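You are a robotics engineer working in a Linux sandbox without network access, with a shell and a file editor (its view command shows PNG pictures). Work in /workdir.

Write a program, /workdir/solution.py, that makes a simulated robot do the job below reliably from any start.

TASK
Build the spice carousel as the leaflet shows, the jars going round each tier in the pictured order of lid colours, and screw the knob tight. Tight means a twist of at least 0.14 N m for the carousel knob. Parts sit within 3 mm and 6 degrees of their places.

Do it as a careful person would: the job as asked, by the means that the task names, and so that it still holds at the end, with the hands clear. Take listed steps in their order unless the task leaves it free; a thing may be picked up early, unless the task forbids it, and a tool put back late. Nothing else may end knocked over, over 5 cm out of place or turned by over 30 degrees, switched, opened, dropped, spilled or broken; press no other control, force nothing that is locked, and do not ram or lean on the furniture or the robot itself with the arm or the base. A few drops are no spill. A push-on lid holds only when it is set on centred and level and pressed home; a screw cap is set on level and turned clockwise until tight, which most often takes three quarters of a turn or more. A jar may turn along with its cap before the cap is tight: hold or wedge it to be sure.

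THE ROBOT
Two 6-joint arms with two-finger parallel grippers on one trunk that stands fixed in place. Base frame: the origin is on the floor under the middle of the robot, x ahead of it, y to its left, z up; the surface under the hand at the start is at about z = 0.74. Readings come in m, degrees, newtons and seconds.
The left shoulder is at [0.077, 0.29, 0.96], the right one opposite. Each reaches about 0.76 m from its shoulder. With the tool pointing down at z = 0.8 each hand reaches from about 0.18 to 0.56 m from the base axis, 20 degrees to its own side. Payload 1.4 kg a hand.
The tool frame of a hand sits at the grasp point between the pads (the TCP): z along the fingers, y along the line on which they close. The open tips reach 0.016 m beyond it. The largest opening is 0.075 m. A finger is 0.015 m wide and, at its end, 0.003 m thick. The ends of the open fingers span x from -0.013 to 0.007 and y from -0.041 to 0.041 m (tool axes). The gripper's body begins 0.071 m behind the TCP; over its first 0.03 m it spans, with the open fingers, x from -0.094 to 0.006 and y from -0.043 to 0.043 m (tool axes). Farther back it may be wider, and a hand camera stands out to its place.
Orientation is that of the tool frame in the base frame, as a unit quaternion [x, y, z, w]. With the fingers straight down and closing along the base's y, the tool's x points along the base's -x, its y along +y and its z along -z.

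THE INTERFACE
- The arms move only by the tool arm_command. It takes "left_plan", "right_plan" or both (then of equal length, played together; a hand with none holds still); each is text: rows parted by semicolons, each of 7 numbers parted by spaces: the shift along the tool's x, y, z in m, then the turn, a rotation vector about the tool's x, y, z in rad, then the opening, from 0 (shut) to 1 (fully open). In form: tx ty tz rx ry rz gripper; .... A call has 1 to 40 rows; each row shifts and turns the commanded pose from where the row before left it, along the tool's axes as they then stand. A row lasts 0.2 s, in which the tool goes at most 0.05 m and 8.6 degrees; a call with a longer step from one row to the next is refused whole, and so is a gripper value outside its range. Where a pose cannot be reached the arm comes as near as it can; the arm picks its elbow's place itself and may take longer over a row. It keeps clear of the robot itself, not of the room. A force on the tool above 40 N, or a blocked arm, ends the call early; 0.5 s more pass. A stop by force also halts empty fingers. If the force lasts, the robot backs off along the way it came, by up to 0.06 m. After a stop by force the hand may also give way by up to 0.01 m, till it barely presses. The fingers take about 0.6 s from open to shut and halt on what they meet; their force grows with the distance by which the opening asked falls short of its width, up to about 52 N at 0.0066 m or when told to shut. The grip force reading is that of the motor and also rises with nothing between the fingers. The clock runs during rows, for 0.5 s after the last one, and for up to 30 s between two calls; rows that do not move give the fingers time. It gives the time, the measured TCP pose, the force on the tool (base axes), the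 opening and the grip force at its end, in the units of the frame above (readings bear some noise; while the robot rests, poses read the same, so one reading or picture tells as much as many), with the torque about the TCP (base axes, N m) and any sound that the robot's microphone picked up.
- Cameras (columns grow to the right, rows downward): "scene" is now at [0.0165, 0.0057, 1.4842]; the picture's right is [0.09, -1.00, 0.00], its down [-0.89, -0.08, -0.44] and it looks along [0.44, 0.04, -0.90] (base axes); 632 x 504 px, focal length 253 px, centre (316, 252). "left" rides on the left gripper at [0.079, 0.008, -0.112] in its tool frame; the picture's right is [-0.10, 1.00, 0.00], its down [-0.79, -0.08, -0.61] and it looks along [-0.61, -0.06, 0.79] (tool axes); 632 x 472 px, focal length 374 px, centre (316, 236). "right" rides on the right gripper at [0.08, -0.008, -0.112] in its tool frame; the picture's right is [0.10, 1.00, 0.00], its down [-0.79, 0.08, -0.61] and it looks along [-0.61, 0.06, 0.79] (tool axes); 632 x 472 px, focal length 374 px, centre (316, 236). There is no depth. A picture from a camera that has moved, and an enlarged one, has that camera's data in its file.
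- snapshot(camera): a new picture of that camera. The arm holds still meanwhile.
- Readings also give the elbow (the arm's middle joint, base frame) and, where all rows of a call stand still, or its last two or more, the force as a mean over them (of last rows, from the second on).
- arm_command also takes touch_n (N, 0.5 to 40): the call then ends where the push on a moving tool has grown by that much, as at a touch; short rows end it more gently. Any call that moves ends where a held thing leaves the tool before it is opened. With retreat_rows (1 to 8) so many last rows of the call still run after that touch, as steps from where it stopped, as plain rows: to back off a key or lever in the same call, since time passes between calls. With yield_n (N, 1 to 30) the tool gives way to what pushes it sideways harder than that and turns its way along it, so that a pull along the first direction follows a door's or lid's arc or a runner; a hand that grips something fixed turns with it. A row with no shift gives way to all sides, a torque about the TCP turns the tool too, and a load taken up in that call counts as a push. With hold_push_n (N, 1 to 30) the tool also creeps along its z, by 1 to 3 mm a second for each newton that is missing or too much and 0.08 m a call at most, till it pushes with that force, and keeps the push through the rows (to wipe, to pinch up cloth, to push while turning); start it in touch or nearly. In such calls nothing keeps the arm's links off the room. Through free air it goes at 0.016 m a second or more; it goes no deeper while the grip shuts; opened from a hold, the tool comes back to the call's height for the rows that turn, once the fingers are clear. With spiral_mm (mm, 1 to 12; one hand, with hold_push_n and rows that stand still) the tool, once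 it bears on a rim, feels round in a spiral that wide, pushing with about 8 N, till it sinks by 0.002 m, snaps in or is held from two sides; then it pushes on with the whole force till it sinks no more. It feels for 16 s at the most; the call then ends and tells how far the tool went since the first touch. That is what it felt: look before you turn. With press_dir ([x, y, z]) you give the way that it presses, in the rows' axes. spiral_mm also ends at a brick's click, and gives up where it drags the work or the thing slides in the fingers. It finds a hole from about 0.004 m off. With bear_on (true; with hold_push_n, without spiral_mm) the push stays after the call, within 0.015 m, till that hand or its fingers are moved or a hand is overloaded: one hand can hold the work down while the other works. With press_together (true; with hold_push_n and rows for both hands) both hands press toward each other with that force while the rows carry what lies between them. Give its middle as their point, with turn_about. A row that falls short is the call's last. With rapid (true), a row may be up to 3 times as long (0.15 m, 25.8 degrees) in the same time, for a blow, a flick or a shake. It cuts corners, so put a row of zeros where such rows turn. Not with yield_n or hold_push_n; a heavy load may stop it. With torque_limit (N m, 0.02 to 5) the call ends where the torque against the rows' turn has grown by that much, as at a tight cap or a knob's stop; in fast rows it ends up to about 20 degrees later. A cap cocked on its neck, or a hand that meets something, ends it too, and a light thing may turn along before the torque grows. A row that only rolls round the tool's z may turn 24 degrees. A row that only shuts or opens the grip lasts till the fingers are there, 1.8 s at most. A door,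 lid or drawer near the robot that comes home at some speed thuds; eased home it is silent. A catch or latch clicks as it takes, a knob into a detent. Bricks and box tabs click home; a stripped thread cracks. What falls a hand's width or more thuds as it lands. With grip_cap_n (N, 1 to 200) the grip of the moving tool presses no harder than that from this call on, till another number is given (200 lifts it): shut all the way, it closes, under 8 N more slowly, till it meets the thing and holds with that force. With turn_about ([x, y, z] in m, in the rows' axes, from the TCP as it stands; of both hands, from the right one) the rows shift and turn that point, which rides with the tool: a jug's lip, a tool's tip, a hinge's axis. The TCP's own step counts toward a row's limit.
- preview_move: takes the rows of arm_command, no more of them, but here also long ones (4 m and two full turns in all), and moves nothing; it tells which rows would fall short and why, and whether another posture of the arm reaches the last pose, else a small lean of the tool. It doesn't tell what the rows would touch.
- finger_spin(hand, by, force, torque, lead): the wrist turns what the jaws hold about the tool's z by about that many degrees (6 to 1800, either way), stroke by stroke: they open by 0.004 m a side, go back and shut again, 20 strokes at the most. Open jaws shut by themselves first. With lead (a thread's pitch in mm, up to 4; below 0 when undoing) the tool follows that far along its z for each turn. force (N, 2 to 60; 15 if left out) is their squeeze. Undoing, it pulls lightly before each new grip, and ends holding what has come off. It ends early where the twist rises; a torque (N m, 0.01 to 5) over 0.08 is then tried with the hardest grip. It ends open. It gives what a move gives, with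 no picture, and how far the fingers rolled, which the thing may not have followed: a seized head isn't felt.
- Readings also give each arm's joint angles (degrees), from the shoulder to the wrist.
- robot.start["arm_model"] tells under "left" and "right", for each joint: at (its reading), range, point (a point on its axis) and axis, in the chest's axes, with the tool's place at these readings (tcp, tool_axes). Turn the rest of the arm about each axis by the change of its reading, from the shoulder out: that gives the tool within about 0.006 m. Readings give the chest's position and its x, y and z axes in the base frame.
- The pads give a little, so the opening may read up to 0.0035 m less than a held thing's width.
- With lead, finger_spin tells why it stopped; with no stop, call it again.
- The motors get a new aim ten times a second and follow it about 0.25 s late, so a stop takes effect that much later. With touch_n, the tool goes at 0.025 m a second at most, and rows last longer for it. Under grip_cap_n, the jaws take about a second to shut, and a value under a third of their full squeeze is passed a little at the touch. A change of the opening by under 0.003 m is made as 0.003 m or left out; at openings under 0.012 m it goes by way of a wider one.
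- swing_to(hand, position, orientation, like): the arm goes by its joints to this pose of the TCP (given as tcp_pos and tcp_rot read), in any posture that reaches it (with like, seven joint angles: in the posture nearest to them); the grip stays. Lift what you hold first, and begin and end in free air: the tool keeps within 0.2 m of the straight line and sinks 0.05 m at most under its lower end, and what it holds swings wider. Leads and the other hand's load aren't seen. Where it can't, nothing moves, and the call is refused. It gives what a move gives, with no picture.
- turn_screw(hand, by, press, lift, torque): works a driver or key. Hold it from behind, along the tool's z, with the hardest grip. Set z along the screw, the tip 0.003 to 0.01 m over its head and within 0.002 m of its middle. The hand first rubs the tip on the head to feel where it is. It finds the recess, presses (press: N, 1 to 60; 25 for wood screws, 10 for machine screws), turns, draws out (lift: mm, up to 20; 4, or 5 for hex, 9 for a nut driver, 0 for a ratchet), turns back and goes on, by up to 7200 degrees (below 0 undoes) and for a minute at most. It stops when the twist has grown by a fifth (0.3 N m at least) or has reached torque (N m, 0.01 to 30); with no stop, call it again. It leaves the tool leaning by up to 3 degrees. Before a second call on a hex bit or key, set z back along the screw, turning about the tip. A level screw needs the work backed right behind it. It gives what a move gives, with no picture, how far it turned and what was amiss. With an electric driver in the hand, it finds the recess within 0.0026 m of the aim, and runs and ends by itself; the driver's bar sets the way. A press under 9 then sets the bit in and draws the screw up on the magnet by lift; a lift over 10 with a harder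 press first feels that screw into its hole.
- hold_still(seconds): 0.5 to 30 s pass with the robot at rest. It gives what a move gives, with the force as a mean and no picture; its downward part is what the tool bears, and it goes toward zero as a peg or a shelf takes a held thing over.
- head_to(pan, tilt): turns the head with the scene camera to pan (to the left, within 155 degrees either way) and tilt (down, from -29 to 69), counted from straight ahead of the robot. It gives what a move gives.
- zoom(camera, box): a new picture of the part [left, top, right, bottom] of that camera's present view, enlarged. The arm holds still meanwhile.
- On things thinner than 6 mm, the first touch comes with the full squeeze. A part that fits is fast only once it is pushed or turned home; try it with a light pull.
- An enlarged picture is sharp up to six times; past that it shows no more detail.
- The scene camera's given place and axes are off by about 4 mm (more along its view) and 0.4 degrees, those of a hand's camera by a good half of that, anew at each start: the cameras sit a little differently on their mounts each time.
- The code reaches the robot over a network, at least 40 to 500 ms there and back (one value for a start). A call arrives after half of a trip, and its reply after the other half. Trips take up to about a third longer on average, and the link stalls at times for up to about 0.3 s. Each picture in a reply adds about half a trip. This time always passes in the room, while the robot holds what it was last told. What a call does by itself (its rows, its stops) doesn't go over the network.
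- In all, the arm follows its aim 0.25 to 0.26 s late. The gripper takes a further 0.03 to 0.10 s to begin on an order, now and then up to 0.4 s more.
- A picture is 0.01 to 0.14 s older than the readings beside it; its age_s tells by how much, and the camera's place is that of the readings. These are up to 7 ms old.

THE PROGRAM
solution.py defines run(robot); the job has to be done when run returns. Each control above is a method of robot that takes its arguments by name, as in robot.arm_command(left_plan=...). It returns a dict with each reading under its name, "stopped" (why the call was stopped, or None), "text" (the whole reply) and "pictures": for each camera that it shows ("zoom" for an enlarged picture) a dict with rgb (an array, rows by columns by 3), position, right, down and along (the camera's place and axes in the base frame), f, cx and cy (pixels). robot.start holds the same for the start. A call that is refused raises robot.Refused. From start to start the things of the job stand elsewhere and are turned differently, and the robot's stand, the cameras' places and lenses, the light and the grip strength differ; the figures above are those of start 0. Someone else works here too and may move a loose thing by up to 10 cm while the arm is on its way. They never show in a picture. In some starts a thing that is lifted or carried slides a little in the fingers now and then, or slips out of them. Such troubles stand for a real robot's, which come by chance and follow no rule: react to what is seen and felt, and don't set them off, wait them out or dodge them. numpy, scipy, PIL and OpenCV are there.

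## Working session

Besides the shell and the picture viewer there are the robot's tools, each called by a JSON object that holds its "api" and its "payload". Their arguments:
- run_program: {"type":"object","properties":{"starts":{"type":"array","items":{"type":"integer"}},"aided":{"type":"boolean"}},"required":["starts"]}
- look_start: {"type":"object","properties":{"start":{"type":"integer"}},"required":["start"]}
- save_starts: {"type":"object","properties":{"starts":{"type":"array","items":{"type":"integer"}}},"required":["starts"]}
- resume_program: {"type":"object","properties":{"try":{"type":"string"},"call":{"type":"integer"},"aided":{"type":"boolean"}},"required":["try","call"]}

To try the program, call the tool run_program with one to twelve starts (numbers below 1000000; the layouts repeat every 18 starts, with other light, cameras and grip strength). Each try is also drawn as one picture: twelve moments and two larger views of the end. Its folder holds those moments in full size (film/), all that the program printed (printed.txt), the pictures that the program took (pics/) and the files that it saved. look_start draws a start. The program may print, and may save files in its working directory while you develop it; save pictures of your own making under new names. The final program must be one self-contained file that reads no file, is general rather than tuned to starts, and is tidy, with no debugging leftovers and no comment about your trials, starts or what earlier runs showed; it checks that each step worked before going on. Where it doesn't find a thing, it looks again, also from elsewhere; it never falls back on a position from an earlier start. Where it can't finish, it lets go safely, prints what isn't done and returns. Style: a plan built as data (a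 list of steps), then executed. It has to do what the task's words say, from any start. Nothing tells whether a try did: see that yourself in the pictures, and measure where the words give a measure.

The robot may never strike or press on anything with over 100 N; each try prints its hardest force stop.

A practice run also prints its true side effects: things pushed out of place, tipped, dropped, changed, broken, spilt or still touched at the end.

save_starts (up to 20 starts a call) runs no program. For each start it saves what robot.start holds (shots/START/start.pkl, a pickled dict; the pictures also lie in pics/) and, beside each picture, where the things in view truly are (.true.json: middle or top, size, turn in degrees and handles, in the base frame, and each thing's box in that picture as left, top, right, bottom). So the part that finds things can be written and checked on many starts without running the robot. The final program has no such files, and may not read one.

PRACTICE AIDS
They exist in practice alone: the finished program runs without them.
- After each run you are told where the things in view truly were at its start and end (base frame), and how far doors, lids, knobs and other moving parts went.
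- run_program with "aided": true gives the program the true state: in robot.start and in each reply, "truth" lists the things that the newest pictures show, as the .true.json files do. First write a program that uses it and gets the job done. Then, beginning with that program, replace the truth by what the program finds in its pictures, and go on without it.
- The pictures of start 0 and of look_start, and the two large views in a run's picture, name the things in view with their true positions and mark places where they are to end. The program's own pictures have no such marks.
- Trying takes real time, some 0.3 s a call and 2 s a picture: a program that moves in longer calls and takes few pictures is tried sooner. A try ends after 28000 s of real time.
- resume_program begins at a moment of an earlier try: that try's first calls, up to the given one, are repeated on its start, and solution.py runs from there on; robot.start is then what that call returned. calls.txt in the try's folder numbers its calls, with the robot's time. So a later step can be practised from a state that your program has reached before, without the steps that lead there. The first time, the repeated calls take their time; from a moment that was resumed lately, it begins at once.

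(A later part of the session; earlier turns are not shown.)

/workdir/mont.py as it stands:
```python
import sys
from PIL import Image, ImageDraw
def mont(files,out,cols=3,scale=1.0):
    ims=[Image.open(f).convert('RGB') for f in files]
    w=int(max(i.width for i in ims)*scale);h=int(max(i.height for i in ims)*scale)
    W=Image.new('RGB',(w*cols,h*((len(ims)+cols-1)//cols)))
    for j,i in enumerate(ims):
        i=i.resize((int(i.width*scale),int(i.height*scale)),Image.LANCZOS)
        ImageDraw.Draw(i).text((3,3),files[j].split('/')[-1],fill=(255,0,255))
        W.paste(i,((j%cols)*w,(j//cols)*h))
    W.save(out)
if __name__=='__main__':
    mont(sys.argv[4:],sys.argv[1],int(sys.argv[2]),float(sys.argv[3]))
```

```bash
cd /workdir; cat > src/kin1.py <<'EOF'
import numpy as np, pickle
from scipy.spatial.transform import Rotation as Rot
np.set_printoptions(precision=3,suppress=True,linewidth=170)
def rv(v): return Rot.from_rotvec(v).as_matrix()
def logr(R): return Rot.from_matrix(R).as_rotvec()
def tool_rot(yaw,tilt):
    y,t=np.radians([yaw,tilt]);c,s=np.cos(y),np.sin(y)
    return np.array([[-np.cos(t)*c,-s,np.sin(t)*c],[-np.cos(t)*s,c,np.sin(t)*s],[-np.sin(t),0,-np.cos(t)]])
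def pose(r,h): return np.array(r[h+'_tcp_pos']),Rot.from_quat(r[h+'_tcp_rot']).as_matrix()
def rx(a): c,s=np.cos(a),np.sin(a);return np.array([[1,0,0],[0,c,-s],[0,s,c]])
def ry(a): c,s=np.cos(a),np.sin(a);return np.array([[c,0,s],[0,1,0],[-s,0,c]])
def rz(a): c,s=np.cos(a),np.sin(a);return np.array([[c,-s,0],[s,c,0],[0,0,1]])
FLIP=np.diag([-1.,1,-1])
SIDE={'left':1,'right':-1}
L1=.264;FORE=np.array([.245,0,.06]);L3=.074;TIP=np.array([-.044,0,-.1663])
def canon(h,a):
    s=SIDE[h];return np.radians([-s*a[0],a[1],a[3]-90,a[4]-90,s*(a[5]-90),s*a[6]])
LO=np.radians([-148,-88,-88,-178,-88,-118]);HI=np.radians([148,118,85,-2,88,118])
def fk(h,q,full=False):
    R=rz(q[0]);p0=np.array([.06,.3*SIDE[h],.96]);p1=p0+R@[.02,0,0];A=[np.array([0,0,1.]),R[:,1],R[:,1],R[:,1]]
    R=R@ry(q[1]);p2=p1+R[:,2]*L1
    R=R@ry(q[2]);p3=p2+R@FORE
    R=R@ry(q[3]);p4=p3-R[:,2]*L3;A.append(R[:,0])
    R=R@rx(q[4])@rz(q[5]);A.append(R[:,2]);p=p4+R@TIP
    if full: return p,R@FLIP,np.array([p0,p1,p2,p3,p4,p4]),np.array(A)
    return p,R@FLIP
def ik(h,p,R):
    R=R@FLIP;w=p-R@TIP-[.06,.3*SIDE[h],.96]
    q0=np.arctan2(w[1],w[0]);M=rz(-q0)@R
    q4=-np.arcsin(M[1,2]);pitch=np.arctan2(M[0,2],M[2,2]);q5=np.arctan2(M[1,0],M[1,1])
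    x=np.hypot(w[0],w[1])-.02+L3*np.sin(pitch);z=w[2]+L3*np.cos(pitch)
    L2=np.linalg.norm(FORE);c=(x*x+z*z-L1*L1-L2*L2)/(2*L1*L2)
    if abs(c)>1: return None
    e=np.arccos(c);q1=np.arctan2(x,z)-np.arctan2(L2*np.sin(e),L1+L2*c);q2=e-np.arctan2(FORE[0],FORE[2])
    return np.array([q0,q1,q2,pitch-q1-q2,q4,q5])
def jac(h,q):
    p,R,P,A=fk(h,q,True);return np.vstack([np.cross(A,p-P).T,A.T])
def read_q(r,h):
    q=canon(h,r[h+'_joint angles']);p,R=pose(r,h);p0,R0=fk(h,q);J=jac(h,q)
    W=np.array([1e4]*3+[1/np.radians(.05)]*3);wq=1/np.radians(.04)
    e=np.r_[p-p0,logr(R@R0.T)]
    return q+np.linalg.lstsq(np.vstack([J*W[:,None],np.eye(6)*wq]),np.r_[e*W,np.zeros(6)],rcond=None)[0]
class Arm:
    def __init__(s,robot,h):
        s.robot=robot;s.h=h;s.r=robot.start;s.q=read_q(s.r,h);s.qc=s.q.copy();s.g=1
    def path(s,qs,g=None,**k):
        if g is not None: s.g=g
        rows=[];p0,R0=fk(s.h,s.qc)
        for q in qs:
            p,R=fk(s.h,q);rows.append(list(R0.T@(p-p0))+list(logr(R0.T@R))+[s.g]);p0,R0=p,R
        s.r=s.robot.arm_command(**{s.h+'_plan':';'.join(' '.join('%.7f'%v for v in r) for r in rows)},**k)
        s.qc=np.array(qs[-1]);s.q=read_q(s.r,s.h)
        if s.r['stopped']: print('STOPPED',s.r['stopped'])
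        return s.r
    def line(s,q,rest=2,step=.035,ang=7):
        p0,R0=fk(s.h,s.qc);p1,R1=fk(s.h,q)
        n=1
        while True:
            qs=[s.qc+(q-s.qc)*(i+1)/n for i in range(n)];P=[fk(s.h,x) for x in [s.qc]+qs]
            if all(np.linalg.norm(a[0]-b[0])<step and np.degrees(np.linalg.norm(logr(a[1].T@b[1])))<ang for a,b in zip(P,P[1:])): break
            n+=1
        return qs+[q]*rest
    def go(s,q,**k):
        qs=s.line(q)
        while qs: s.path(qs[:40],**k);qs=qs[40:]
EOF
cat > exp/e2.py <<'EOF'
def run(robot):
  for h in ['right']:
    a=Arm(robot,h);D=np.degrees
    print(D(a.q),D(ik(h,*pose(a.r,h))))
    q0=ik(h,np.array([.42,SIDE[h]*.25,.95]),tool_rot(0,20))
    a.go(q0);print('go',D(a.q-q0))
    sg=np.array([1,1,-1,1,1,1])
    off=0
    for d in [.3]*10+[-.3]*20+[.1]*25:
        off+=d
        a.path([q0+np.radians(off)*sg]*3)
        print('%.1f'%off,D(a.q-q0)*sg,D(a.q-a.qc)*sg,a.r[h+'_wrist_force'])
    robot.hold_still(seconds=10);a.path([a.qc]);print(D(a.q-q0)*sg)
    for k in range(4):
        q0=ik(h,np.array([.42+.03*k,SIDE[h]*(.25-.1*(k%2)),.95-.05*(k%2)]),tool_rot(20*k-30,20+3*k))
        a.go(q0);print('go',D(a.q-q0))
        amp=np.radians([1.2,1.2,1.5,1.5,1.5,2])
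        a.path([q0+amp*(1-i/30)*(1 if i%4<2 else -1) for i in range(30)]+[q0]*2);print('dither',D(a.q-q0),(fk(h,a.q)[0]-fk(h,q0)[0])*1000)
EOF
cat src/kin1.py exp/e2.py > solution.py
```

```text
(no output)
```

{"api": "run_program", "payload": {"starts": [7]}}

```text
start 7: the program crashed; ended at 89 s after 60 calls; force stops 0; side effects: none; picture: runs/005_start7/film.png
truly, at the start (base frame, m): carousel foot middle [0.48, 0.03, 0.834], turned -90.0 degrees; jar turntable middle [0.499, 0.446, 0.76], turned 92.0 degrees; brass collar middle [0.563, 0.198, 0.746], turned 49.0 degrees; jar turntable middle [0.526, -0.363, 0.76], turned 79.0 degrees; brass collar middle [0.404, 0.152, 0.746], turned -171.0 degrees; spacer tube middle [0.345, 0.272, 0.765], turned -142.0 degrees; chili jar middle [0.44, 0.28, 0.774], turned -4.0 degrees; paprika jar middle [0.451, -0.189, 0.774], turned -111.0 degrees; turmeric jar middle [0.426, 0.217, 0.774], turned -169.0 degrees; cumin jar middle [0.607, -0.051, 0.774], turned 1.0 degrees; pepper jar middle [0.328, -0.1, 0.774], turned 32.0 degrees; garlic jar middle [0.493, 0.165, 0.774], turned -7.0 degrees; oregano jar middle [0.291, -0.251, 0.774], turned -61.0 degrees; mint jar middle [0.69, 0.249, 0.774], turned 59.0 degrees; thyme jar middle [0.564, -0.153, 0.774], turned -157.0 degrees; sumac jar middle [0.321, 0.152, 0.774], turned 81.0 degrees
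truly, at the end (base frame, m): carousel foot middle [0.48, 0.03, 0.834], turned -90.0 degrees; jar turntable middle [0.499, 0.446, 0.76], turned 92.0 degrees; brass collar middle [0.563, 0.198, 0.746], turned 49.0 degrees; jar turntable middle [0.526, -0.363, 0.76], turned 79.0 degrees; brass collar middle [0.404, 0.152, 0.746], turned -171.0 degrees; spacer tube middle [0.345, 0.272, 0.765], turned -142.0 degrees; chili jar middle [0.44, 0.28, 0.774], turned -4.0 degrees; paprika jar middle [0.451, -0.189, 0.774], turned -111.0 degrees; turmeric jar middle [0.426, 0.217, 0.774], turned -169.0 degrees; cumin jar middle [0.607, -0.051, 0.774], turned 1.0 degrees; pepper jar middle [0.328, -0.1, 0.774], turned 32.0 degrees; garlic jar middle [0.493, 0.165, 0.774], turned -7.0 degrees; oregano jar middle [0.291, -0.251, 0.774], turned -61.0 degrees; mint jar middle [0.69, 0.249, 0.774], turned 59.0 degrees; thyme jar middle [0.564, -0.153, 0.774], turned -157.0 degrees; sumac jar middle [0.321, 0.152, 0.774], turned 81.0 degrees
6 -2.329] [-0.452  0.345 -0.306 -0.319 -0.396 -0.629] [1.1, 0.5, -0.3]
-1.6 [-1.986 -1.376 -2.037 -2.036 -2.119 -2.298] [-0.386  0.224 -0.437 -0.436 -0.519 -0.698] [2.3, -0.3, -0.2]
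-1.5 [-1.942 -1.331 -1.946 -2.005 -1.884 -2.123] [-0.442  0.169 -0.446 -0.505 -0.384 -0.623] [-1.7, -1.6, -1.5]
-1.4 [-1.721 -1.357 -1.94  -1.989 -1.852 -2.124] [-0.321  0.043 -0.54  -0.589 -0.452 -0.724] [0.0, 0.1, -1.0]
-1.3 [-1.536 -1.351 -1.936 -1.984 -1.894 -1.928] [-0.236 -0.051 -0.636 -0.684 -0.594 -0.628] [-0.2, 0.1, -0.9]
-1.2 [-1.334 -1.338 -1.954 -1.99  -1.877 -1.98 ] [-0.134 -0.138 -0.754 -0.79  -0.677 -0.78 ] [-0.7, 0.1, -1.0]
-1.1 [-1.316 -1.311 -1.91  -1.832 -1.555 -1.637] [-0.216 -0.211 -0.81  -0.732 -0.455 -0.537] [-1.9, -0.5, -1.5]
-1.0 [-1.306 -1.312 -1.895 -1.836 -1.552 -1.641] [-0.306 -0.312 -0.895 -0.836 -0.552 -0.641] [-2.0, -0.6, -1.2]
-0.9 [-1.24  -1.293 -1.846 -1.802 -1.564 -1.664] [-0.34  -0.393 -0.946 -0.902 -0.664 -0.764] [-3.1, -0.2, -0.3]
-0.8 [-1.263 -1.332 -1.834 -1.789 -1.285 -1.412] [-0.463 -0.532 -1.034 -0.989 -0.485 -0.612] [-2.4, -0.6, -1.8]
-0.7 [-1.207 -1.329 -1.832 -1.792 -1.299 -1.431] [-0.507 -0.629 -1.132 -1.092 -0.599 -0.731] [-2.2, -1.9, -0.7]
-0.6 [-1.165 -1.318 -1.815 -1.818 -1.069 -1.209] [-0.565 -0.718 -1.215 -1.218 -0.469 -0.609] [-2.9, -0.7, -1.6]
-0.5 [-0.938 -1.346 -1.83  -1.789 -1.076 -1.206] [-0.438 -0.846 -1.33  -1.289 -0.576 -0.706] [-0.7, -1.0, -0.7]
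[-0.883 -1.295 -1.744 -1.799 -0.974 -1.174]
go [-0.537 -1.388  1.76  -1.389  0.971  1.   ]
Traceback (most recent call last):
  File "solution.py", line 83, in run
    a.path([q0+amp*(1-i/30)*(1 if i%4<2 else -1) for i in range(30)]+[q0]*2);print('dither',D(a.q-q0),(fk(h,a.q)[0]-fk(h,q0)[0])*1000)
    ~~~~~~^^^^^^^^^^^^^^^^^^^^^^^^^^^^^^^^^^^^^^^^^^^^^^^^^^^^^^^^^^^^^^^^^^
  File "solution.py", line 51, in path
    s.r=s.robot.arm_command(**{s.h+'_plan':';'.join(' '.join('%.7f'%v for v in r) for r in rows)},**k)
        ~~~~~~~~~~~~~~~~~~~^^^^^^^^^^^^^^^^^^^^^^^^^^^^^^^^^^^^^^^^^^^^^^^^^^^^^^^^^^^^^^^^^^^^^^^^^^^
Refused: row 3 steps farther than a row can; nothing moved
```

```bash
cd /workdir; cat runs/005*/printed.txt | head -50
```

```text
[-24.749   6.324  13.221 -18.488  -0.19   23.924] [-24.806   6.345  13.199 -18.463  -0.113  24.002]
go [-0.305 -1.075  1.344  0.806  0.996  1.167]
0.3 [-0.122 -0.833 -1.062  0.821  0.83   1.04 ] [-0.422 -1.133 -1.362  0.521  0.53   0.74 ] [-4.6, -1.7, -1.7]
0.6 [ 0.181 -0.446 -0.618  0.815  0.852  1.055] [-0.419 -1.046 -1.218  0.215  0.252  0.455] [-4.5, -2.3, -2.2]
0.9 [ 0.429 -0.083 -0.26   0.879  0.887  1.053] [-0.471 -0.983 -1.16  -0.021 -0.013  0.153] [-4.6, -1.3, -2.5]
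1.2 [ 0.985  0.096 -0.119  0.881  0.93   1.057] [-0.215 -1.104 -1.319 -0.319 -0.27  -0.143] [-4.2, -1.2, -1.4]
1.5 [1.106 0.473 0.116 0.902 1.011 1.155] [-0.394 -1.027 -1.384 -0.598 -0.489 -0.345] [-3.7, -0.6, -2.4]
1.8 [1.54  0.633 0.371 0.935 1.093 1.165] [-0.26  -1.167 -1.429 -0.865 -0.707 -0.635] [-4.5, -1.7, -1.4]
2.1 [1.88  1.1   0.837 1.234 1.292 1.261] [-0.22  -1.    -1.263 -0.866 -0.808 -0.839] [-4.0, -1.3, -1.5]
2.4 [2.115 1.34  1.066 1.609 1.609 1.766] [-0.285 -1.06  -1.334 -0.791 -0.791 -0.634] [-4.4, -1.4, -2.0]
2.7 [2.555 1.588 1.282 1.87  1.83  1.864] [-0.145 -1.112 -1.418 -0.83  -0.87  -0.836] [-4.0, -0.2, -2.0]
3.0 [2.777 2.042 1.993 2.473 2.207 2.377] [-0.223 -0.958 -1.007 -0.527 -0.793 -0.623] [-3.9, -1.1, -1.3]
2.7 [2.595 2.01  1.982 2.455 2.26  2.36 ] [-0.105 -0.69  -0.718 -0.245 -0.44  -0.34 ] [-1.7, -0.3, -0.7]
2.4 [2.496 2.034 1.979 2.374 2.203 2.351] [ 0.096 -0.366 -0.421 -0.026 -0.197 -0.049] [-2.3, 0.1, -0.2]
2.1 [2.436 1.958 1.932 2.411 2.098 2.277] [ 0.336 -0.142 -0.168  0.311 -0.002  0.177] [0.3, 1.3, 0.8]
1.8 [2.005 1.955 1.961 2.408 2.115 2.261] [0.205 0.155 0.161 0.608 0.315 0.461] [0.6, -0.2, -0.1]
1.5 [1.936 1.989 1.974 2.283 1.902 2.042] [0.436 0.489 0.474 0.783 0.402 0.542] [3.4, 1.3, 1.3]
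1.2 [1.677 1.972 1.954 2.307 1.81  1.997] [0.477 0.772 0.754 1.107 0.61  0.797] [1.6, 0.2, 1.1]
0.9 [1.273 1.908 1.744 1.806 1.579 1.615] [0.373 1.008 0.844 0.906 0.679 0.715] [4.5, 1.3, 1.0]
0.6 [1.05  1.857 1.249 1.359 1.231 1.156] [0.45  1.257 0.649 0.759 0.631 0.556] [5.6, 1.5, 2.1]
0.3 [0.594 1.876 1.252 1.351 1.094 1.167] [0.294 1.576 0.952 1.051 0.794 0.867] [3.5, 1.1, 1.3]
-0.0 [0.445 1.372 0.981 0.891 0.707 0.674] [0.445 1.372 0.981 0.891 0.707 0.674] [3.9, 1.7, 1.1]
-0.3 [0.211 1.257 0.895 0.909 0.414 0.269] [0.511 1.557 1.195 1.209 0.714 0.569] [5.2, 0.8, 1.4]
-0.6 [-0.214  0.678  0.16   0.215  0.235 -0.113] [0.386 1.278 0.76  0.815 0.835 0.487] [4.5, 1.3, 0.4]
-0.9 [-0.704  0.648  0.16   0.239  0.207 -0.036] [0.196 1.548 1.06  1.139 1.107 0.864] [4.8, 0.8, 1.4]
-1.2 [-0.833  0.295 -0.149 -0.224 -0.613 -0.441] [0.367 1.495 1.051 0.976 0.587 0.759] [4.4, 1.2, 1.9]
-1.5 [-1.198 -0.107 -0.537 -0.814 -0.864 -0.735] [0.302 1.393 0.963 0.686 0.636 0.765] [4.7, 1.0, 1.3]
-1.8 [-1.391 -0.159 -0.579 -0.779 -1.205 -1.209] [0.409 1.641 1.221 1.021 0.595 0.591] [5.4, 0.4, 1.3]
-2.1 [-1.688 -0.893 -1.423 -1.326 -1.39  -1.533] [0.412 1.207 0.677 0.774 0.71  0.567] [3.1, 0.8, -0.2]
-2.4 [-2.079 -0.905 -1.438 -1.304 -1.577 -1.657] [0.321 1.495 0.962 1.096 0.823 0.743] [3.8, 0.3, 0.3]
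-2.7 [-2.352 -1.205 -1.839 -1.995 -1.79  -2.105] [0.348 1.495 0.861 0.705 0.91  0.595] [3.7, 0.6, 1.2]
-3.0 [-2.567 -1.234 -1.865 -1.968 -2.496 -2.472] [0.433 1.766 1.135 1.032 0.504 0.528] [5.6, 0.9, 0.8]
-2.9 [-2.598 -1.236 -1.868 -1.964 -2.515 -2.515] [0.302 1.664 1.032 0.936 0.385 0.385] [4.7, 1.0, 0.3]
-2.8 [-2.592 -1.333 -1.941 -2.085 -2.472 -2.417] [0.208 1.467 0.859 0.715 0.328 0.383] [5.0, 1.1, 1.3]
-2.7 [-2.579 -1.341 -1.949 -2.077 -2.469 -2.423] [0.121 1.359 0.751 0.623 0.231 0.277] [5.0, 0.7, 1.7]
-2.6 [-2.535 -1.317 -1.927 -1.997 -2.456 -2.399] [0.065 1.283 0.673 0.603 0.144 0.201] [3.5, 0.7, 0.8]
-2.5 [-2.448 -1.311 -1.936 -2.066 -2.462 -2.43 ] [0.052 1.189 0.564 0.434 0.038 0.07 ] [4.6, -0.1, 1.3]
-2.4 [-2.356 -1.341 -1.953 -2.037 -2.468 -2.465] [ 0.044  1.059  0.447  0.363 -0.068 -0.065] [3.3, -0.6, 1.8]
-2.3 [-2.358 -1.375 -2.001 -2.063 -2.367 -2.426] [-0.058  0.925  0.299  0.237 -0.067 -0.126] [4.9, 0.2, 1.7]
-2.2 [-2.279 -1.361 -2.019 -2.068 -2.44  -2.455] [-0.079  0.839  0.181  0.132 -0.24  -0.255] [3.7, 0.4, 0.8]
-2.1 [-2.256 -1.344 -2.001 -2.018 -2.438 -2.421] [-0.156  0.756  0.099  0.082 -0.338 -0.321] [0.9, 0.0, 0.0]
-2.0 [-2.259 -1.352 -1.991 -2.016 -2.299 -2.363] [-0.259  0.648  0.009 -0.016 -0.299 -0.363] [0.8, -0.2, 0.7]
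-1.9 [-2.236 -1.369 -1.993 -2.003 -2.293 -2.374] [-0.336  0.531 -0.093 -0.103 -0.393 -0.474] [1.1, -0.3, 0.3]
-1.8 [-2.188 -1.392 -2.013 -2.019 -2.289 -2.406] [-0.388  0.408 -0.213 -0.219 -0.489 -0.606] [0.7, -0.3, -0.7]
-1.7 [-2.152 -1.355 -2.006 -2.019 -2.096 -2.329] [-0.452  0.345 -0.306 -0.319 -0.396 -0.629] [1.1, 0.5, -0.3]
-1.6 [-1.986 -1.376 -2.037 -2.036 -2.119 -2.298] [-0.386  0.224 -0.437 -0.436 -0.519 -0.698] [2.3, -0.3, -0.2]
-1.5 [-1.942 -1.331 -1.946 -2.005 -1.884 -2.123] [-0.442  0.169 -0.446 -0.505 -0.384 -0.623] [-1.7, -1.6, -1.5]
-1.4 [-1.721 -1.357 -1.94  -1.989 -1.852 -2.124] [-0.321  0.043 -0.54  -0.589 -0.452 -0.724] [0.0, 0.1, -1.0]
-1.3 [-1.536 -1.351 -1.936 -1.984 -1.894 -1.928] [-0.236 -0.051 -0.636 -0.684 -0.594 -0.628] [-0.2, 0.1, -0.9]
-1.2 [-1.334 -1.338 -1.954 -1.99  -1.877 -1.98 ] [-0.134 -0.138 -0.754 -0.79  -0.677 -0.78 ] [-0.7, 0.1, -1.0]
```

```bash
cd /workdir; cat > exp/e3.py <<'EOF'
def run(robot):
  for h in ['right']:
    a=Arm(robot,h);D=np.degrees
    q0=ik(h,np.array([.42,SIDE[h]*.25,.97]),tool_rot(0,20))
    a.go(q0);print('go',D(a.q-q0))
    sg=np.array([1,1,-1,1,1,1])
    band=np.radians([.45,1.35,1.2,1.0,.8,.75])
    for n in [1,2]:
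      for k in [.8,1.0,1.2,1.4,1.6,1.8,2.0]:
        out=[]
        for s in [1,1,-1,-1]:
            q=a.q.copy()
            a.path([q]*2+[q+s*sg*band*k]*n+[q]*2)
            out.append(' '.join('%5.2f'%v for v in D(a.q-q)*sg))
        print(n,k,' | '.join(out))
    for k in range(4):
        q0=ik(h,np.array([.42+.03*k,SIDE[h]*(.25-.1*(k%2)),.97-.05*(k%2)]),tool_rot(20*k-30,20+3*k))
        a.go(q0);print('go',D(a.q-q0))
        for per in [2,4]:
            a.go(q0+.03*sg);a.go(q0)
            amp=band*sg*(2.2 if per==2 else 1.6)
            a.path([q0+amp*(1-i/45)*(1 if i%per<per/2 else -1) for i in range(30)]+[q0]*2,rapid=True);print('dither',per,D(a.q-q0),(fk(h,a.q)[0]-fk(h,q0)[0])*1000)
        for s in [1,1,1,-1,-1,-1]:
            a.path([q0-s*sg*band*x for x in [1,2,3,3,2,1,0,-.8,-.8,-.8,0]]);print('approach',s,D(a.q-q0),(fk(h,a.q)[0]-fk(h,q0)[0])*1000)
EOF
cat src/kin1.py exp/e3.py > solution.py
```

```text
(no output)
```

{"api": "run_program", "payload": {"starts": [7], "aided": true}}

```text
start 7: the program ran to its end; ended at 260 s after 109 calls; force stops 0; side effects: none; picture: runs/006_start7/film.png
truly, at the start (base frame, m): carousel foot middle [0.48, 0.03, 0.834], turned -90.0 degrees; jar turntable middle [0.499, 0.446, 0.76], turned 92.0 degrees; brass collar middle [0.563, 0.198, 0.746], turned 49.0 degrees; jar turntable middle [0.526, -0.363, 0.76], turned 79.0 degrees; brass collar middle [0.404, 0.152, 0.746], turned -171.0 degrees; spacer tube middle [0.345, 0.272, 0.765], turned -142.0 degrees; chili jar middle [0.44, 0.28, 0.774], turned -4.0 degrees; paprika jar middle [0.451, -0.189, 0.774], turned -111.0 degrees; turmeric jar middle [0.426, 0.217, 0.774], turned -169.0 degrees; cumin jar middle [0.607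, -0.051, 0.774], turned 1.0 degrees; pepper jar middle [0.328, -0.1, 0.774], turned 32.0 degrees; garlic jar middle [0.493, 0.165, 0.774], turned -7.0 degrees; oregano jar middle [0.291, -0.251, 0.774], turned -61.0 degrees; mint jar middle [0.69, 0.249, 0.774], turned 59.0 degrees; thyme jar middle [0.564, -0.153, 0.774], turned -157.0 degrees; sumac jar middle [0.321, 0.152, 0.774], turned 81.0 degrees
truly, at the end (base frame, m): carousel foot middle [0.48, 0.03, 0.834], turned -90.0 degrees; jar turntable middle [0.499, 0.446, 0.76], turned 92.0 degrees; brass collar middle [0.563, 0.198, 0.746], turned 49.0 degrees; jar turntable middle [0.526, -0.363, 0.76], turned 79.0 degrees; brass collar middle [0.404, 0.152, 0.746], turned -171.0 degrees; spacer tube middle [0.345, 0.272, 0.765], turned -142.0 degrees; chili jar middle [0.44, 0.28, 0.774], turned -4.0 degrees; paprika jar middle [0.451, -0.189, 0.774], turned -111.0 degrees; turmeric jar middle [0.426, 0.217, 0.774], turned -169.0 degrees; cumin jar middle [0.607, -0.051, 0.774], turned 1.0 degrees; pepper jar middle [0.328, -0.1, 0.774], turned 32.0 degrees; garlic jar middle [0.493, 0.165, 0.774], turned -7.0 degrees; oregano jar middle [0.291, -0.251, 0.774], turned -61.0 degrees; mint jar middle [0.69, 0.249, 0.774], turned 59.0 degrees; thyme jar middle [0.564, -0.153, 0.774], turned -157.0 degrees; sumac jar middle [0.321, 0.152, 0.774], turned 81.0 degrees
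] [-0.745 -0.697 -2.996]
approach 1 [ 0.011  0.169  0.408 -0.186 -0.328 -0.269] [-0.706 -0.861 -2.869]
approach 1 [-0.014 -0.056  0.782 -0.459 -0.234 -0.255] [-1.23  -0.835 -3.244]
approach 1 [ 0.007 -0.146  0.716 -0.472 -0.23  -0.375] [-0.875 -0.56  -2.377]
approach -1 [ 0.092  0.475 -0.073  0.012  0.317  0.261] [ 0.014  1.379 -2.54 ]
approach -1 [ 0.241  0.29   0.294 -0.091  0.239  0.244] [-1.251  1.903 -3.179]
approach -1 [-0.123  0.351 -0.049  0.18   0.245  0.198] [-0.566 -0.273 -1.999]
go [ 0.036 -1.19   1.195  0.965  0.121 -0.992]
dither 2 [ 0.022  0.358  0.238 -0.059  0.34   0.139] [-1.543  0.507 -3.725]
dither 4 [-0.067  0.292  0.076  0.043  0.15   0.1  ] [-0.704 -0.419 -2.479]
approach 1 [-0.113 -0.25   0.862 -0.449 -0.082 -0.494] [-1.594 -1.476 -2.315]
approach 1 [ 0.008 -0.038  0.333 -0.18  -0.355 -0.155] [-0.424 -1.132 -1.226]
approach 1 [-0.018 -0.182  0.424 -0.134 -0.239 -0.265] [-0.959 -1.115 -0.751]
approach -1 [ 0.134  0.51   0.4   -0.052  0.125  0.253] [-2.502  0.222 -5.556]
approach -1 [-0.16   0.638 -0.041  0.17   0.506  0.427] [-1.08  -0.41  -4.446]
approach -1 [0.053 0.5   0.011 0.271 0.242 0.189] [-1.854  0.266 -3.777]
go [-0.123  1.087  1.162 -0.871 -0.847 -0.691]
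dither 2 [-0.008  0.596  0.408 -0.096  0.161  0.247] [-1.273  0.077 -6.324]
dither 4 [-0.001  0.298  0.155  0.144 -0.062  0.159] [-1.148 -0.438 -3.111]
approach 1 [-0.135 -0.209  0.485  0.046 -0.224 -0.253] [-2.086 -1.695 -1.275]
approach 1 [-0.141 -0.118  0.372  0.047 -0.225 -0.25 ] [-1.6   -1.689 -1.294]
approach 1 [-0.247 -0.192  0.342  0.076 -0.138 -0.044] [-1.518 -2.373 -0.637]
approach -1 [-0.133  0.21   0.034  0.213  0.094  0.299] [-0.857 -1.041 -1.9  ]
approach -1 [-0.206 -0.042  0.401  0.111  0.156  0.555] [-1.937 -1.716 -2.044]
approach -1 [-0.074  0.613 -0.407  0.584  0.066  0.28 ] [-0.516 -0.63  -2.715]
go [-0.281 -1.448  1.506  0.879 -0.784 -0.731]
dither 2 [-0.026  0.144  0.573 -0.043  0.205  0.263] [-2.558 -0.607 -4.295]
dither 4 [-0.117  0.091  0.269  0.079  0.049  0.061] [-1.301 -1.32  -2.341]
approach 1 [-0.305 -0.343  0.686 -0.14   0.096 -0.033] [-1.646 -2.822 -0.983]
approach 1 [-0.242 -0.278  0.374  0.043 -0.001 -0.216] [-1.123 -2.27   0.02 ]
approach 1 [-0.146 -0.771  1.004 -0.611 -0.135 -0.353] [-1.294 -1.796  1.191]
approach -1 [-0.044  0.6   -0.108  0.406  0.099  0.228] [-1.392 -0.696 -4.65 ]
approach -1 [ 0.086  0.596 -0.087  0.308 -0.012  0.245] [-1.339  0.102 -4.631]
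approach -1 [-0.01   0.591 -0.013  0.302  0.319  0.292] [-1.693  0.13  -4.952]
```

```bash
cd /workdir; cat runs/006*/printed.txt | head -32
```

```text
go [-0.223 -0.937  1.131  1.011  0.943  1.07 ]
1 0.8 -0.05 -0.06 -0.02  0.00  0.09  0.01 |  0.02  0.00  0.00 -0.00  0.01 -0.01 | -0.02 -0.01 -0.01  0.01 -0.04 -0.03 |  0.01  0.01  0.01 -0.01  0.00 -0.00
1 1.0  0.06 -0.01 -0.01  0.00  0.02  0.02 |  0.00  0.00 -0.00  0.00  0.00  0.00 | -0.03 -0.01 -0.06 -0.03 -0.02  0.01 |  0.00 -0.01 -0.02  0.01  0.00 -0.00
1 1.2 -0.05  0.00  0.00 -0.01  0.03  0.02 | -0.11 -0.01  0.01  0.00  0.02  0.05 |  0.08 -0.05 -0.17  0.04 -0.05 -0.09 |  0.03  0.01 -0.09 -0.00  0.01  0.03
1 1.4  0.00  0.11  0.01  0.16  0.02  0.05 | -0.03  0.17  0.08  0.20  0.01  0.01 |  0.04 -0.11 -0.30 -0.12 -0.04 -0.07 |  0.07 -0.10 -0.31 -0.09 -0.00 -0.03
1 1.6 -0.08  0.40  0.22  0.39 -0.01  0.03 |  0.02  0.49  0.32  0.39  0.03  0.03 |  0.01 -0.06 -0.35 -0.17 -0.09 -0.05 | -0.03  0.00 -0.02  0.00  0.05  0.01
1 1.8  0.11  0.46  0.32  0.41  0.02 -0.00 |  0.17  0.27  0.02  0.20  0.01  0.08 | -0.00 -0.07 -0.44 -0.21 -0.01 -0.06 | -0.11 -0.05 -0.29 -0.13 -0.02  0.06
1 2.0 -0.12  0.66  0.43  0.52  0.28  0.20 |  0.06  0.36 -0.00  0.22  0.09  0.11 |  0.02 -0.19 -0.39 -0.09 -0.26 -0.16 | -0.08 -0.39 -0.84 -0.39 -0.16 -0.12
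2 0.8  0.07 -0.03 -0.04 -0.02 -0.05  0.08 | -0.03  0.15  0.01  0.02 -0.01  0.02 |  0.01 -0.00 -0.00  0.00 -0.07 -0.06 |  0.02 -0.02 -0.04 -0.03  0.01 -0.01
2 1.0 -0.03  0.09  0.05  0.02  0.07  0.07 |  0.01  0.23  0.05  0.04  0.02  0.10 |  0.08 -0.02 -0.04 -0.04 -0.08 -0.09 | -0.07  0.01 -0.00 -0.01  0.01  0.03
2 1.2  0.03  0.41  0.03  0.28  0.05  0.05 |  0.02  0.69  0.22  0.27 -0.00 -0.01 |  0.05 -0.12 -0.71 -0.33 -0.04 -0.09 |  0.02 -0.11 -0.48 -0.22 -0.03 -0.01
2 1.4 -0.06  0.52 -0.01  0.28  0.26  0.23 | -0.08  0.68  0.19  0.41  0.23  0.08 |  0.01  0.02 -0.31 -0.20 -0.28 -0.27 |  0.11  0.01 -0.18 -0.14 -0.22 -0.20
2 1.6  0.25  0.98  0.54  0.62  0.21  0.08 |  0.14  1.22  0.66  0.60  0.34  0.23 |  0.08 -0.32 -0.73 -0.46 -0.33 -0.24 | -0.18 -0.34 -0.86 -0.54 -0.21 -0.23
2 1.8  0.05  1.30  0.70  0.65  0.21  0.22 |  0.04  1.07  0.42  0.50  0.27  0.34 | -0.20 -0.68 -1.08 -0.40 -0.27 -0.33 | -0.11 -0.61 -0.98 -0.50 -0.27 -0.31
2 2.0  0.13  1.64  1.04  0.88  0.59  0.50 |  0.03  1.54  0.92  0.77  0.59  0.40 |  0.01 -0.95 -1.36 -0.89 -0.48 -0.59 |  0.03 -0.97 -1.00 -0.59 -0.65 -0.69
go [-0.384  1.214  1.209 -0.754  0.827  0.697]
dither 2 [ 0.038  0.13   0.543 -0.095  0.267  0.13 ] [-2.115  0.607 -3.451]
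dither 4 [-0.069  0.274  0.285 -0.088 -0.039  0.026] [-0.745 -0.697 -2.996]
approach 1 [ 0.011  0.169  0.408 -0.186 -0.328 -0.269] [-0.706 -0.861 -2.869]
approach 1 [-0.014 -0.056  0.782 -0.459 -0.234 -0.255] [-1.23  -0.835 -3.244]
approach 1 [ 0.007 -0.146  0.716 -0.472 -0.23  -0.375] [-0.875 -0.56  -2.377]
approach -1 [ 0.092  0.475 -0.073  0.012  0.317  0.261] [ 0.014  1.379 -2.54 ]
approach -1 [ 0.241  0.29   0.294 -0.091  0.239  0.244] [-1.251  1.903 -3.179]
approach -1 [-0.123  0.351 -0.049  0.18   0.245  0.198] [-0.566 -0.273 -1.999]
go [ 0.036 -1.19   1.195  0.965  0.121 -0.992]
dither 2 [ 0.022  0.358  0.238 -0.059  0.34   0.139] [-1.543  0.507 -3.725]
dither 4 [-0.067  0.292  0.076  0.043  0.15   0.1  ] [-0.704 -0.419 -2.479]
approach 1 [-0.113 -0.25   0.862 -0.449 -0.082 -0.494] [-1.594 -1.476 -2.315]
approach 1 [ 0.008 -0.038  0.333 -0.18  -0.355 -0.155] [-0.424 -1.132 -1.226]
approach 1 [-0.018 -0.182  0.424 -0.134 -0.239 -0.265] [-0.959 -1.115 -0.751]
approach -1 [ 0.134  0.51   0.4   -0.052  0.125  0.253] [-2.502  0.222 -5.556]
approach -1 [-0.16   0.638 -0.041  0.17   0.506  0.427] [-1.08  -0.41  -4.446]
```

```bash
cd /workdir; cat > exp/e4.py <<'EOF'
def proj(p, X):
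    d=np.array(X)-p['position']
    return np.array([p['cx']+p['f']*d@p['right']/(d@p['along']), p['cy']+p['f']*d@p['down']/(d@p['along'])])
def run(robot):
  log=[];rng=np.random.default_rng(1);sc=robot.start['pictures']['scene']
  for x in [.3,.47,.64]:
    for y in [.4,.2,0,-.2,-.4]:
        u=proj(sc,[x,y,.77]);log.append(dict(h='scene',pic=robot.zoom(camera='scene',box=[u[0]-52,u[1]-42,u[0]+53,u[1]+42])['pictures']['zoom']))
  for h in ['right','left']:
    a=Arm(robot,h);D=np.degrees;s=SIDE[h];home=a.q.copy()
    a.go(ik(h,np.array([.33,s*.3,1.0]),tool_rot(0,20)))
    n=0
    while n<(16 if h=='right' else 10):
        p=np.array([rng.uniform(.25,.52),s*rng.uniform(.13,.33),rng.uniform(.9,1.0)]);yaw=-s*rng.uniform(-40,110);tilt=rng.uniform(-10,35)
        if np.hypot(p[0]-.48,p[1]-.03)<.2 and p[2]<.98: continue
        q=ik(h,p,tool_rot(yaw,tilt))
        if q is None or (q<LO+.08).any() or (q>HI-.08).any(): continue
        if min(fk(h,x)[0][2] for x in a.line(q))<.88: continue
        n+=1
        for k in range(2 if n%3==0 else 1):
            if n%3==0: a.go(q+(2*k-1)*.06*np.array([1,1,-1,1,1,1]))
            a.go(q);a.path([q]*2)
            log.append(dict(h=h,q=a.q,qc=a.qc,r={k:v for k,v in a.r.items() if k!='truth'},pic=robot.snapshot(camera=h)['pictures'][h]))
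    if h=='right':
        a.go(ik(h,np.array([.33,s*.3,1.0]),tool_rot(0,20)))
        for p,yaw,tilt,g in [([.36,-.1,1.1],0,64,1),([.36,-.1,1.1],0,64,.3),([.36,-.1,1.1],60,85,1),([.36,-.1,1.1],90,50,1),([.3,-.1,1.0],90,0,1),([.3,-.1,1.0],0,0,.5)]:
            q=ik(h,np.array(p),tool_rot(yaw,tilt));a.g=g;a.go(q);a.path([q]*3)
            P,R=fk(h,a.q);u=proj(sc,P-R[:,2]*.09)
            log.append(dict(h='grip',q=a.q,g=g,pic=robot.zoom(camera='scene',box=[u[0]-100,u[1]-80,u[0]+100,u[1]+80])['pictures']['zoom']))
            log.append(dict(h=h,g=g,q=a.q,qc=a.qc,r={k:v for k,v in a.r.items() if k!='truth'},pic=robot.snapshot(camera=h)['pictures'][h]))
    a.go(home)
  pickle.dump((log,robot.start['truth']),open('log.pkl','wb'))
EOF
cat src/kin1.py exp/e4.py > solution.py
```

```text
(no output)
```

{"api": "run_program", "payload": {"starts": [7], "aided": true}}

```text
start 7: the program ran to its end; ended at 211 s after 162 calls; force stops 0; side effects: none; picture: runs/007_start7/film.png
truly, at the start (base frame, m): carousel foot middle [0.48, 0.03, 0.834], turned -90.0 degrees; jar turntable middle [0.499, 0.446, 0.76], turned 92.0 degrees; brass collar middle [0.563, 0.198, 0.746], turned 49.0 degrees; jar turntable middle [0.526, -0.363, 0.76], turned 79.0 degrees; brass collar middle [0.404, 0.152, 0.746], turned -171.0 degrees; spacer tube middle [0.345, 0.272, 0.765], turned -142.0 degrees; chili jar middle [0.44, 0.28, 0.774], turned -4.0 degrees; paprika jar middle [0.451, -0.189, 0.774], turned -111.0 degrees; turmeric jar middle [0.426, 0.217, 0.774], turned -169.0 degrees; cumin jar middle [0.607, -0.051, 0.774], turned 1.0 degrees; pepper jar middle [0.328, -0.1, 0.774], turned 32.0 degrees; garlic jar middle [0.493, 0.165, 0.774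], turned -7.0 degrees; oregano jar middle [0.291, -0.251, 0.774], turned -61.0 degrees; mint jar middle [0.69, 0.249, 0.774], turned 59.0 degrees; thyme jar middle [0.564, -0.153, 0.774], turned -157.0 degrees; sumac jar middle [0.321, 0.152, 0.774], turned 81.0 degrees
truly, at the end (base frame, m): carousel foot middle [0.48, 0.03, 0.834], turned -90.0 degrees; jar turntable middle [0.499, 0.446, 0.76], turned 92.0 degrees; brass collar middle [0.563, 0.198, 0.746], turned 49.0 degrees; jar turntable middle [0.526, -0.363, 0.76], turned 79.0 degrees; brass collar middle [0.404, 0.152, 0.746], turned -171.0 degrees; spacer tube middle [0.345, 0.272, 0.765], turned -142.0 degrees; chili jar middle [0.44, 0.28, 0.774], turned -4.0 degrees; paprika jar middle [0.451, -0.189, 0.774], turned -111.0 degrees; turmeric jar middle [0.426, 0.217, 0.774], turned -169.0 degrees; cumin jar middle [0.607, -0.051, 0.774], turned 1.0 degrees; pepper jar middle [0.328, -0.1, 0.774], turned 32.0 degrees; garlic jar middle [0.493, 0.165, 0.774], turned -7.0 degrees; oregano jar middle [0.291, -0.251, 0.774], turned -61.0 degrees; mint jar middle [0.69, 0.249, 0.774], turned 59.0 degrees; thyme jar middle [0.564, -0.153, 0.774], turned -157.0 degrees; sumac jar middle [0.321, 0.152, 0.774], turned 81.0 degrees
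```

```bash
cd /workdir; ls runs/007*; f=($(ls runs/007*/pics/*zoom*.png)); python3 mont.py /tmp/a.png 3 1 ${f[@]:15:6}; f=($(ls runs/007*/pics/*right*.png)); python3 mont.py /tmp/b.png 4 0.6 ${f[@]:1:12}
```

```text
calls.txt
film
film.png
log.pkl
pics
printed.txt
solution.py
```

View /tmp/a.png

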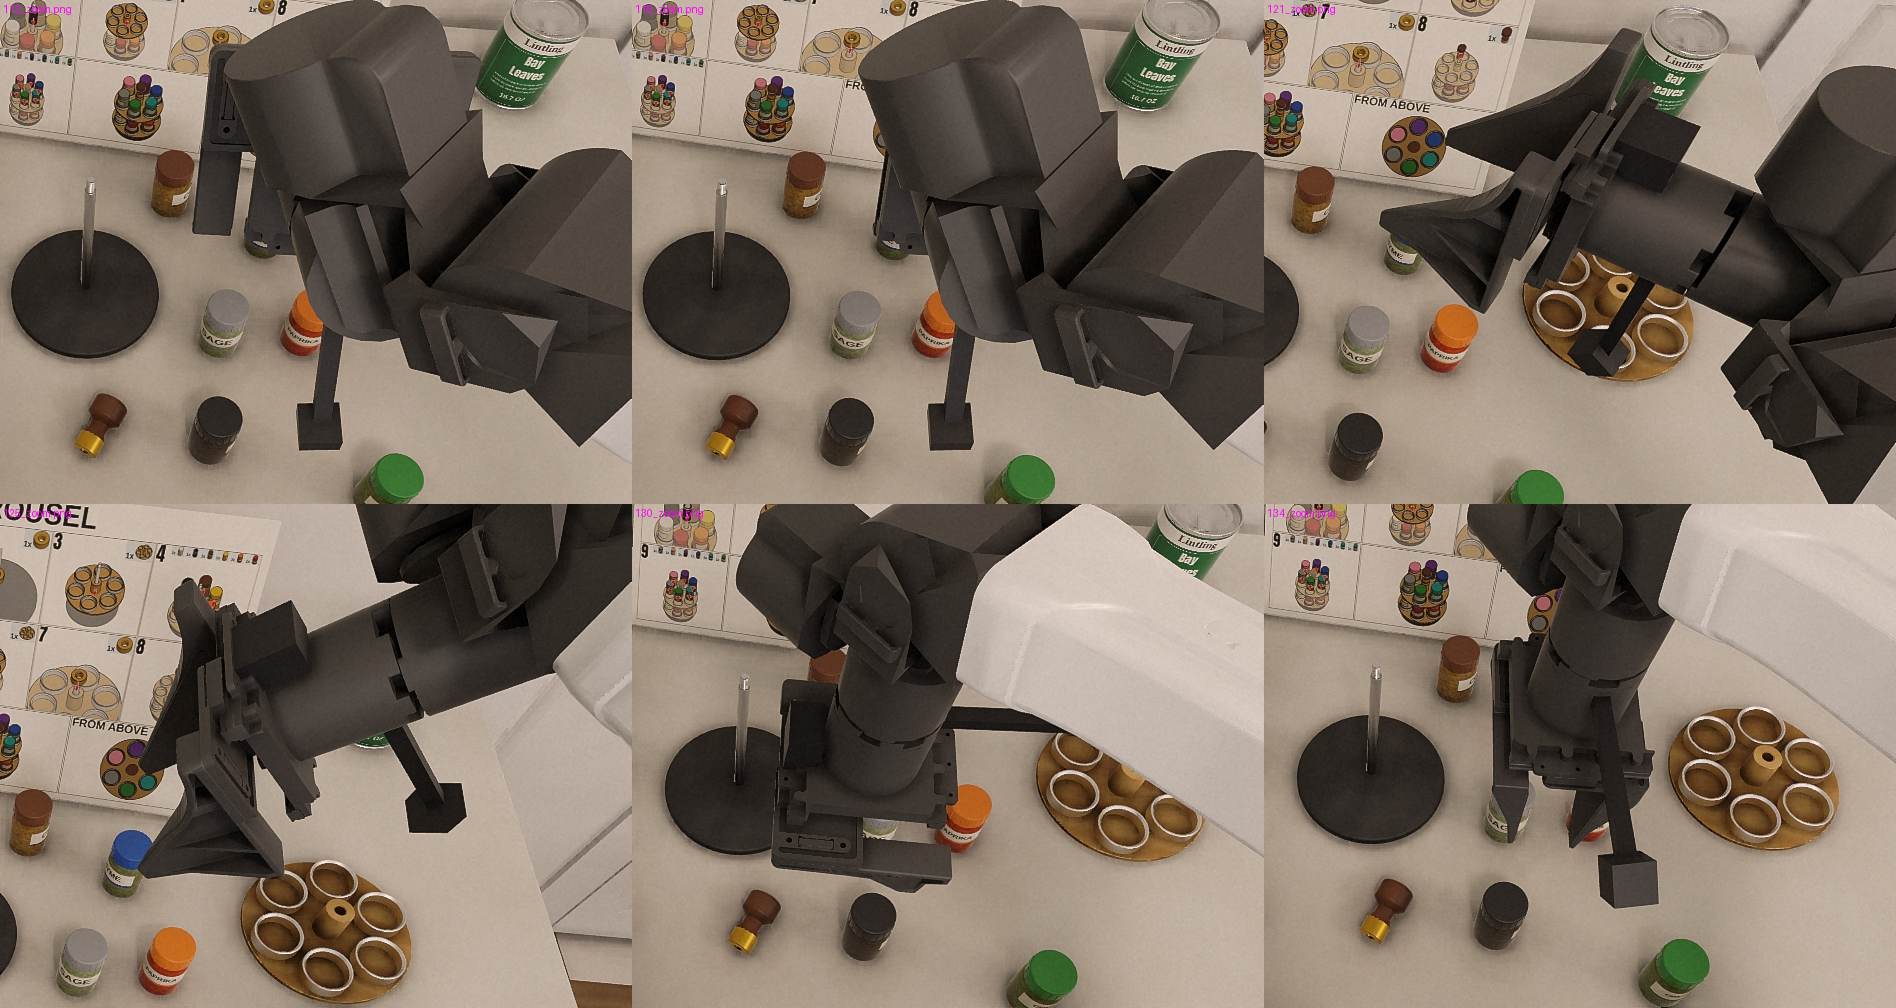

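View /tmp/b.png

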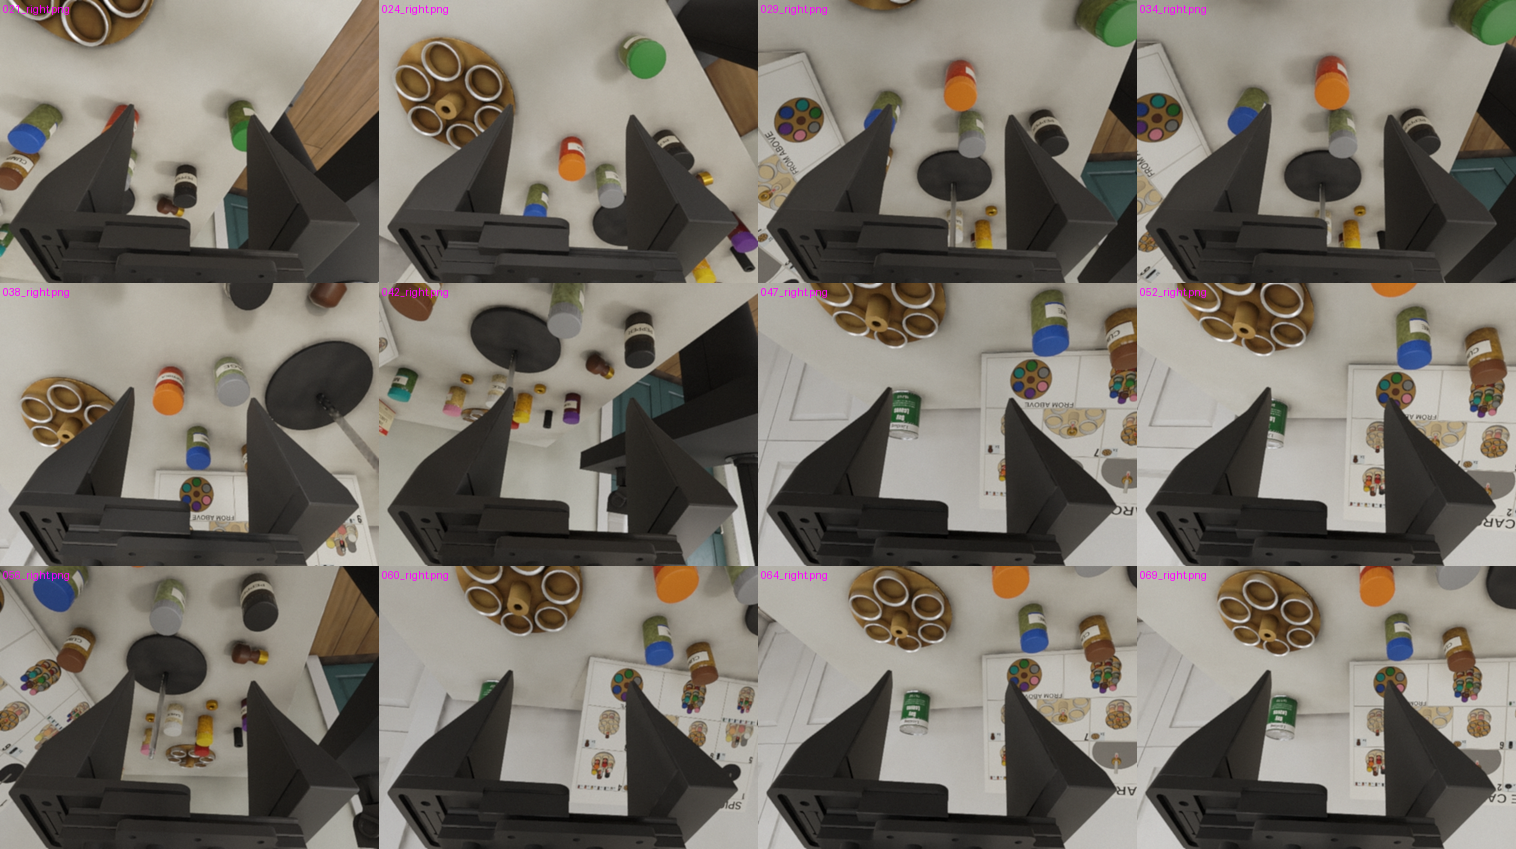

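```bash
cd /workdir; cat > exp/e5.py <<'EOF'
def run(robot):
  log=[];sc=robot.start['pictures']['scene']
  h='right';a=Arm(robot,h)
  a.go(ik(h,np.array([.33,-.3,1.0]),tool_rot(0,20)))
  def shot(boxes):
      log.append(dict(h=h,q=a.q,pic=robot.snapshot(camera=h)['pictures'][h]))
      for b in boxes: log.append(dict(h=h,q=a.q,pic=robot.zoom(camera=h,box=b)['pictures']['zoom']))
  a.go(ik(h,np.array([.42,-.04,1.0]),tool_rot(50,50)))
  a.go(ik(h,np.array([.45,-.01,.93]),tool_rot(50,50)));shot([[200,0,440,180],[200,100,440,280]])
  a.go(ik(h,np.array([.42,-.04,1.0]),tool_rot(50,30)))
  a.go(ik(h,np.array([.33,-.05,.9]),tool_rot(90,0)))
  a.go(ik(h,np.array([.32,-.02,.83]),tool_rot(90,0)));shot([[200,0,440,180],[200,100,440,280]])
  a.go(ik(h,np.array([.33,-.05,.9]),tool_rot(90,0)))
  for g in [1,.6,.3,0]:
      a.path([a.qc]*5,g=g);shot([[190,120,440,300]]);log[-1]['w']=log[-2]['w']=a.r[h+'_width']
  pickle.dump((log,robot.start['truth']),open('log.pkl','wb'))
EOF
cat src/kin1.py exp/e5.py > solution.py; cat > t2.py <<'EOF'
import json,numpy as np,cv2
from PIL import Image
def load(f):
    c=json.load(open(f+'.json'));c={k:np.array(v) for k,v in c.items()};c['rgb']=np.array(Image.open(f+'.png').convert('RGB'));return c
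def proj(p,X):
    d=np.array(X)-p['position'];z=d@p['along']
    return np.stack([p['cx']+p['f']*(d@p['right'])/z,p['cy']+p['f']*(d@p['down'])/z],-1)
def rect(p,o,ex,ey,xr,yr,res):
    x=np.arange(xr[0],xr[1],res);y=np.arange(yr[1],yr[0],-res)
    X=o+x[None,:,None]*ex+y[:,None,None]*ey;u=(proj(p,X)-.5).astype(np.float32)
    im=cv2.remap(p['rgb'],u[...,0],u[...,1],cv2.INTER_CUBIC)
    for v in np.arange(np.ceil(xr[0]*100),xr[1]*100)/100:
        c=int(round((v-xr[0])/res));im[::4,c]=(0,255,255)
    for v in np.arange(np.ceil(yr[0]*100),yr[1]*100)/100:
        c=int(round((yr[1]-v)/res))
        if c<len(im): im[c,::4]=(0,255,255)
    return im
EOF
```

```text
(no output)
```

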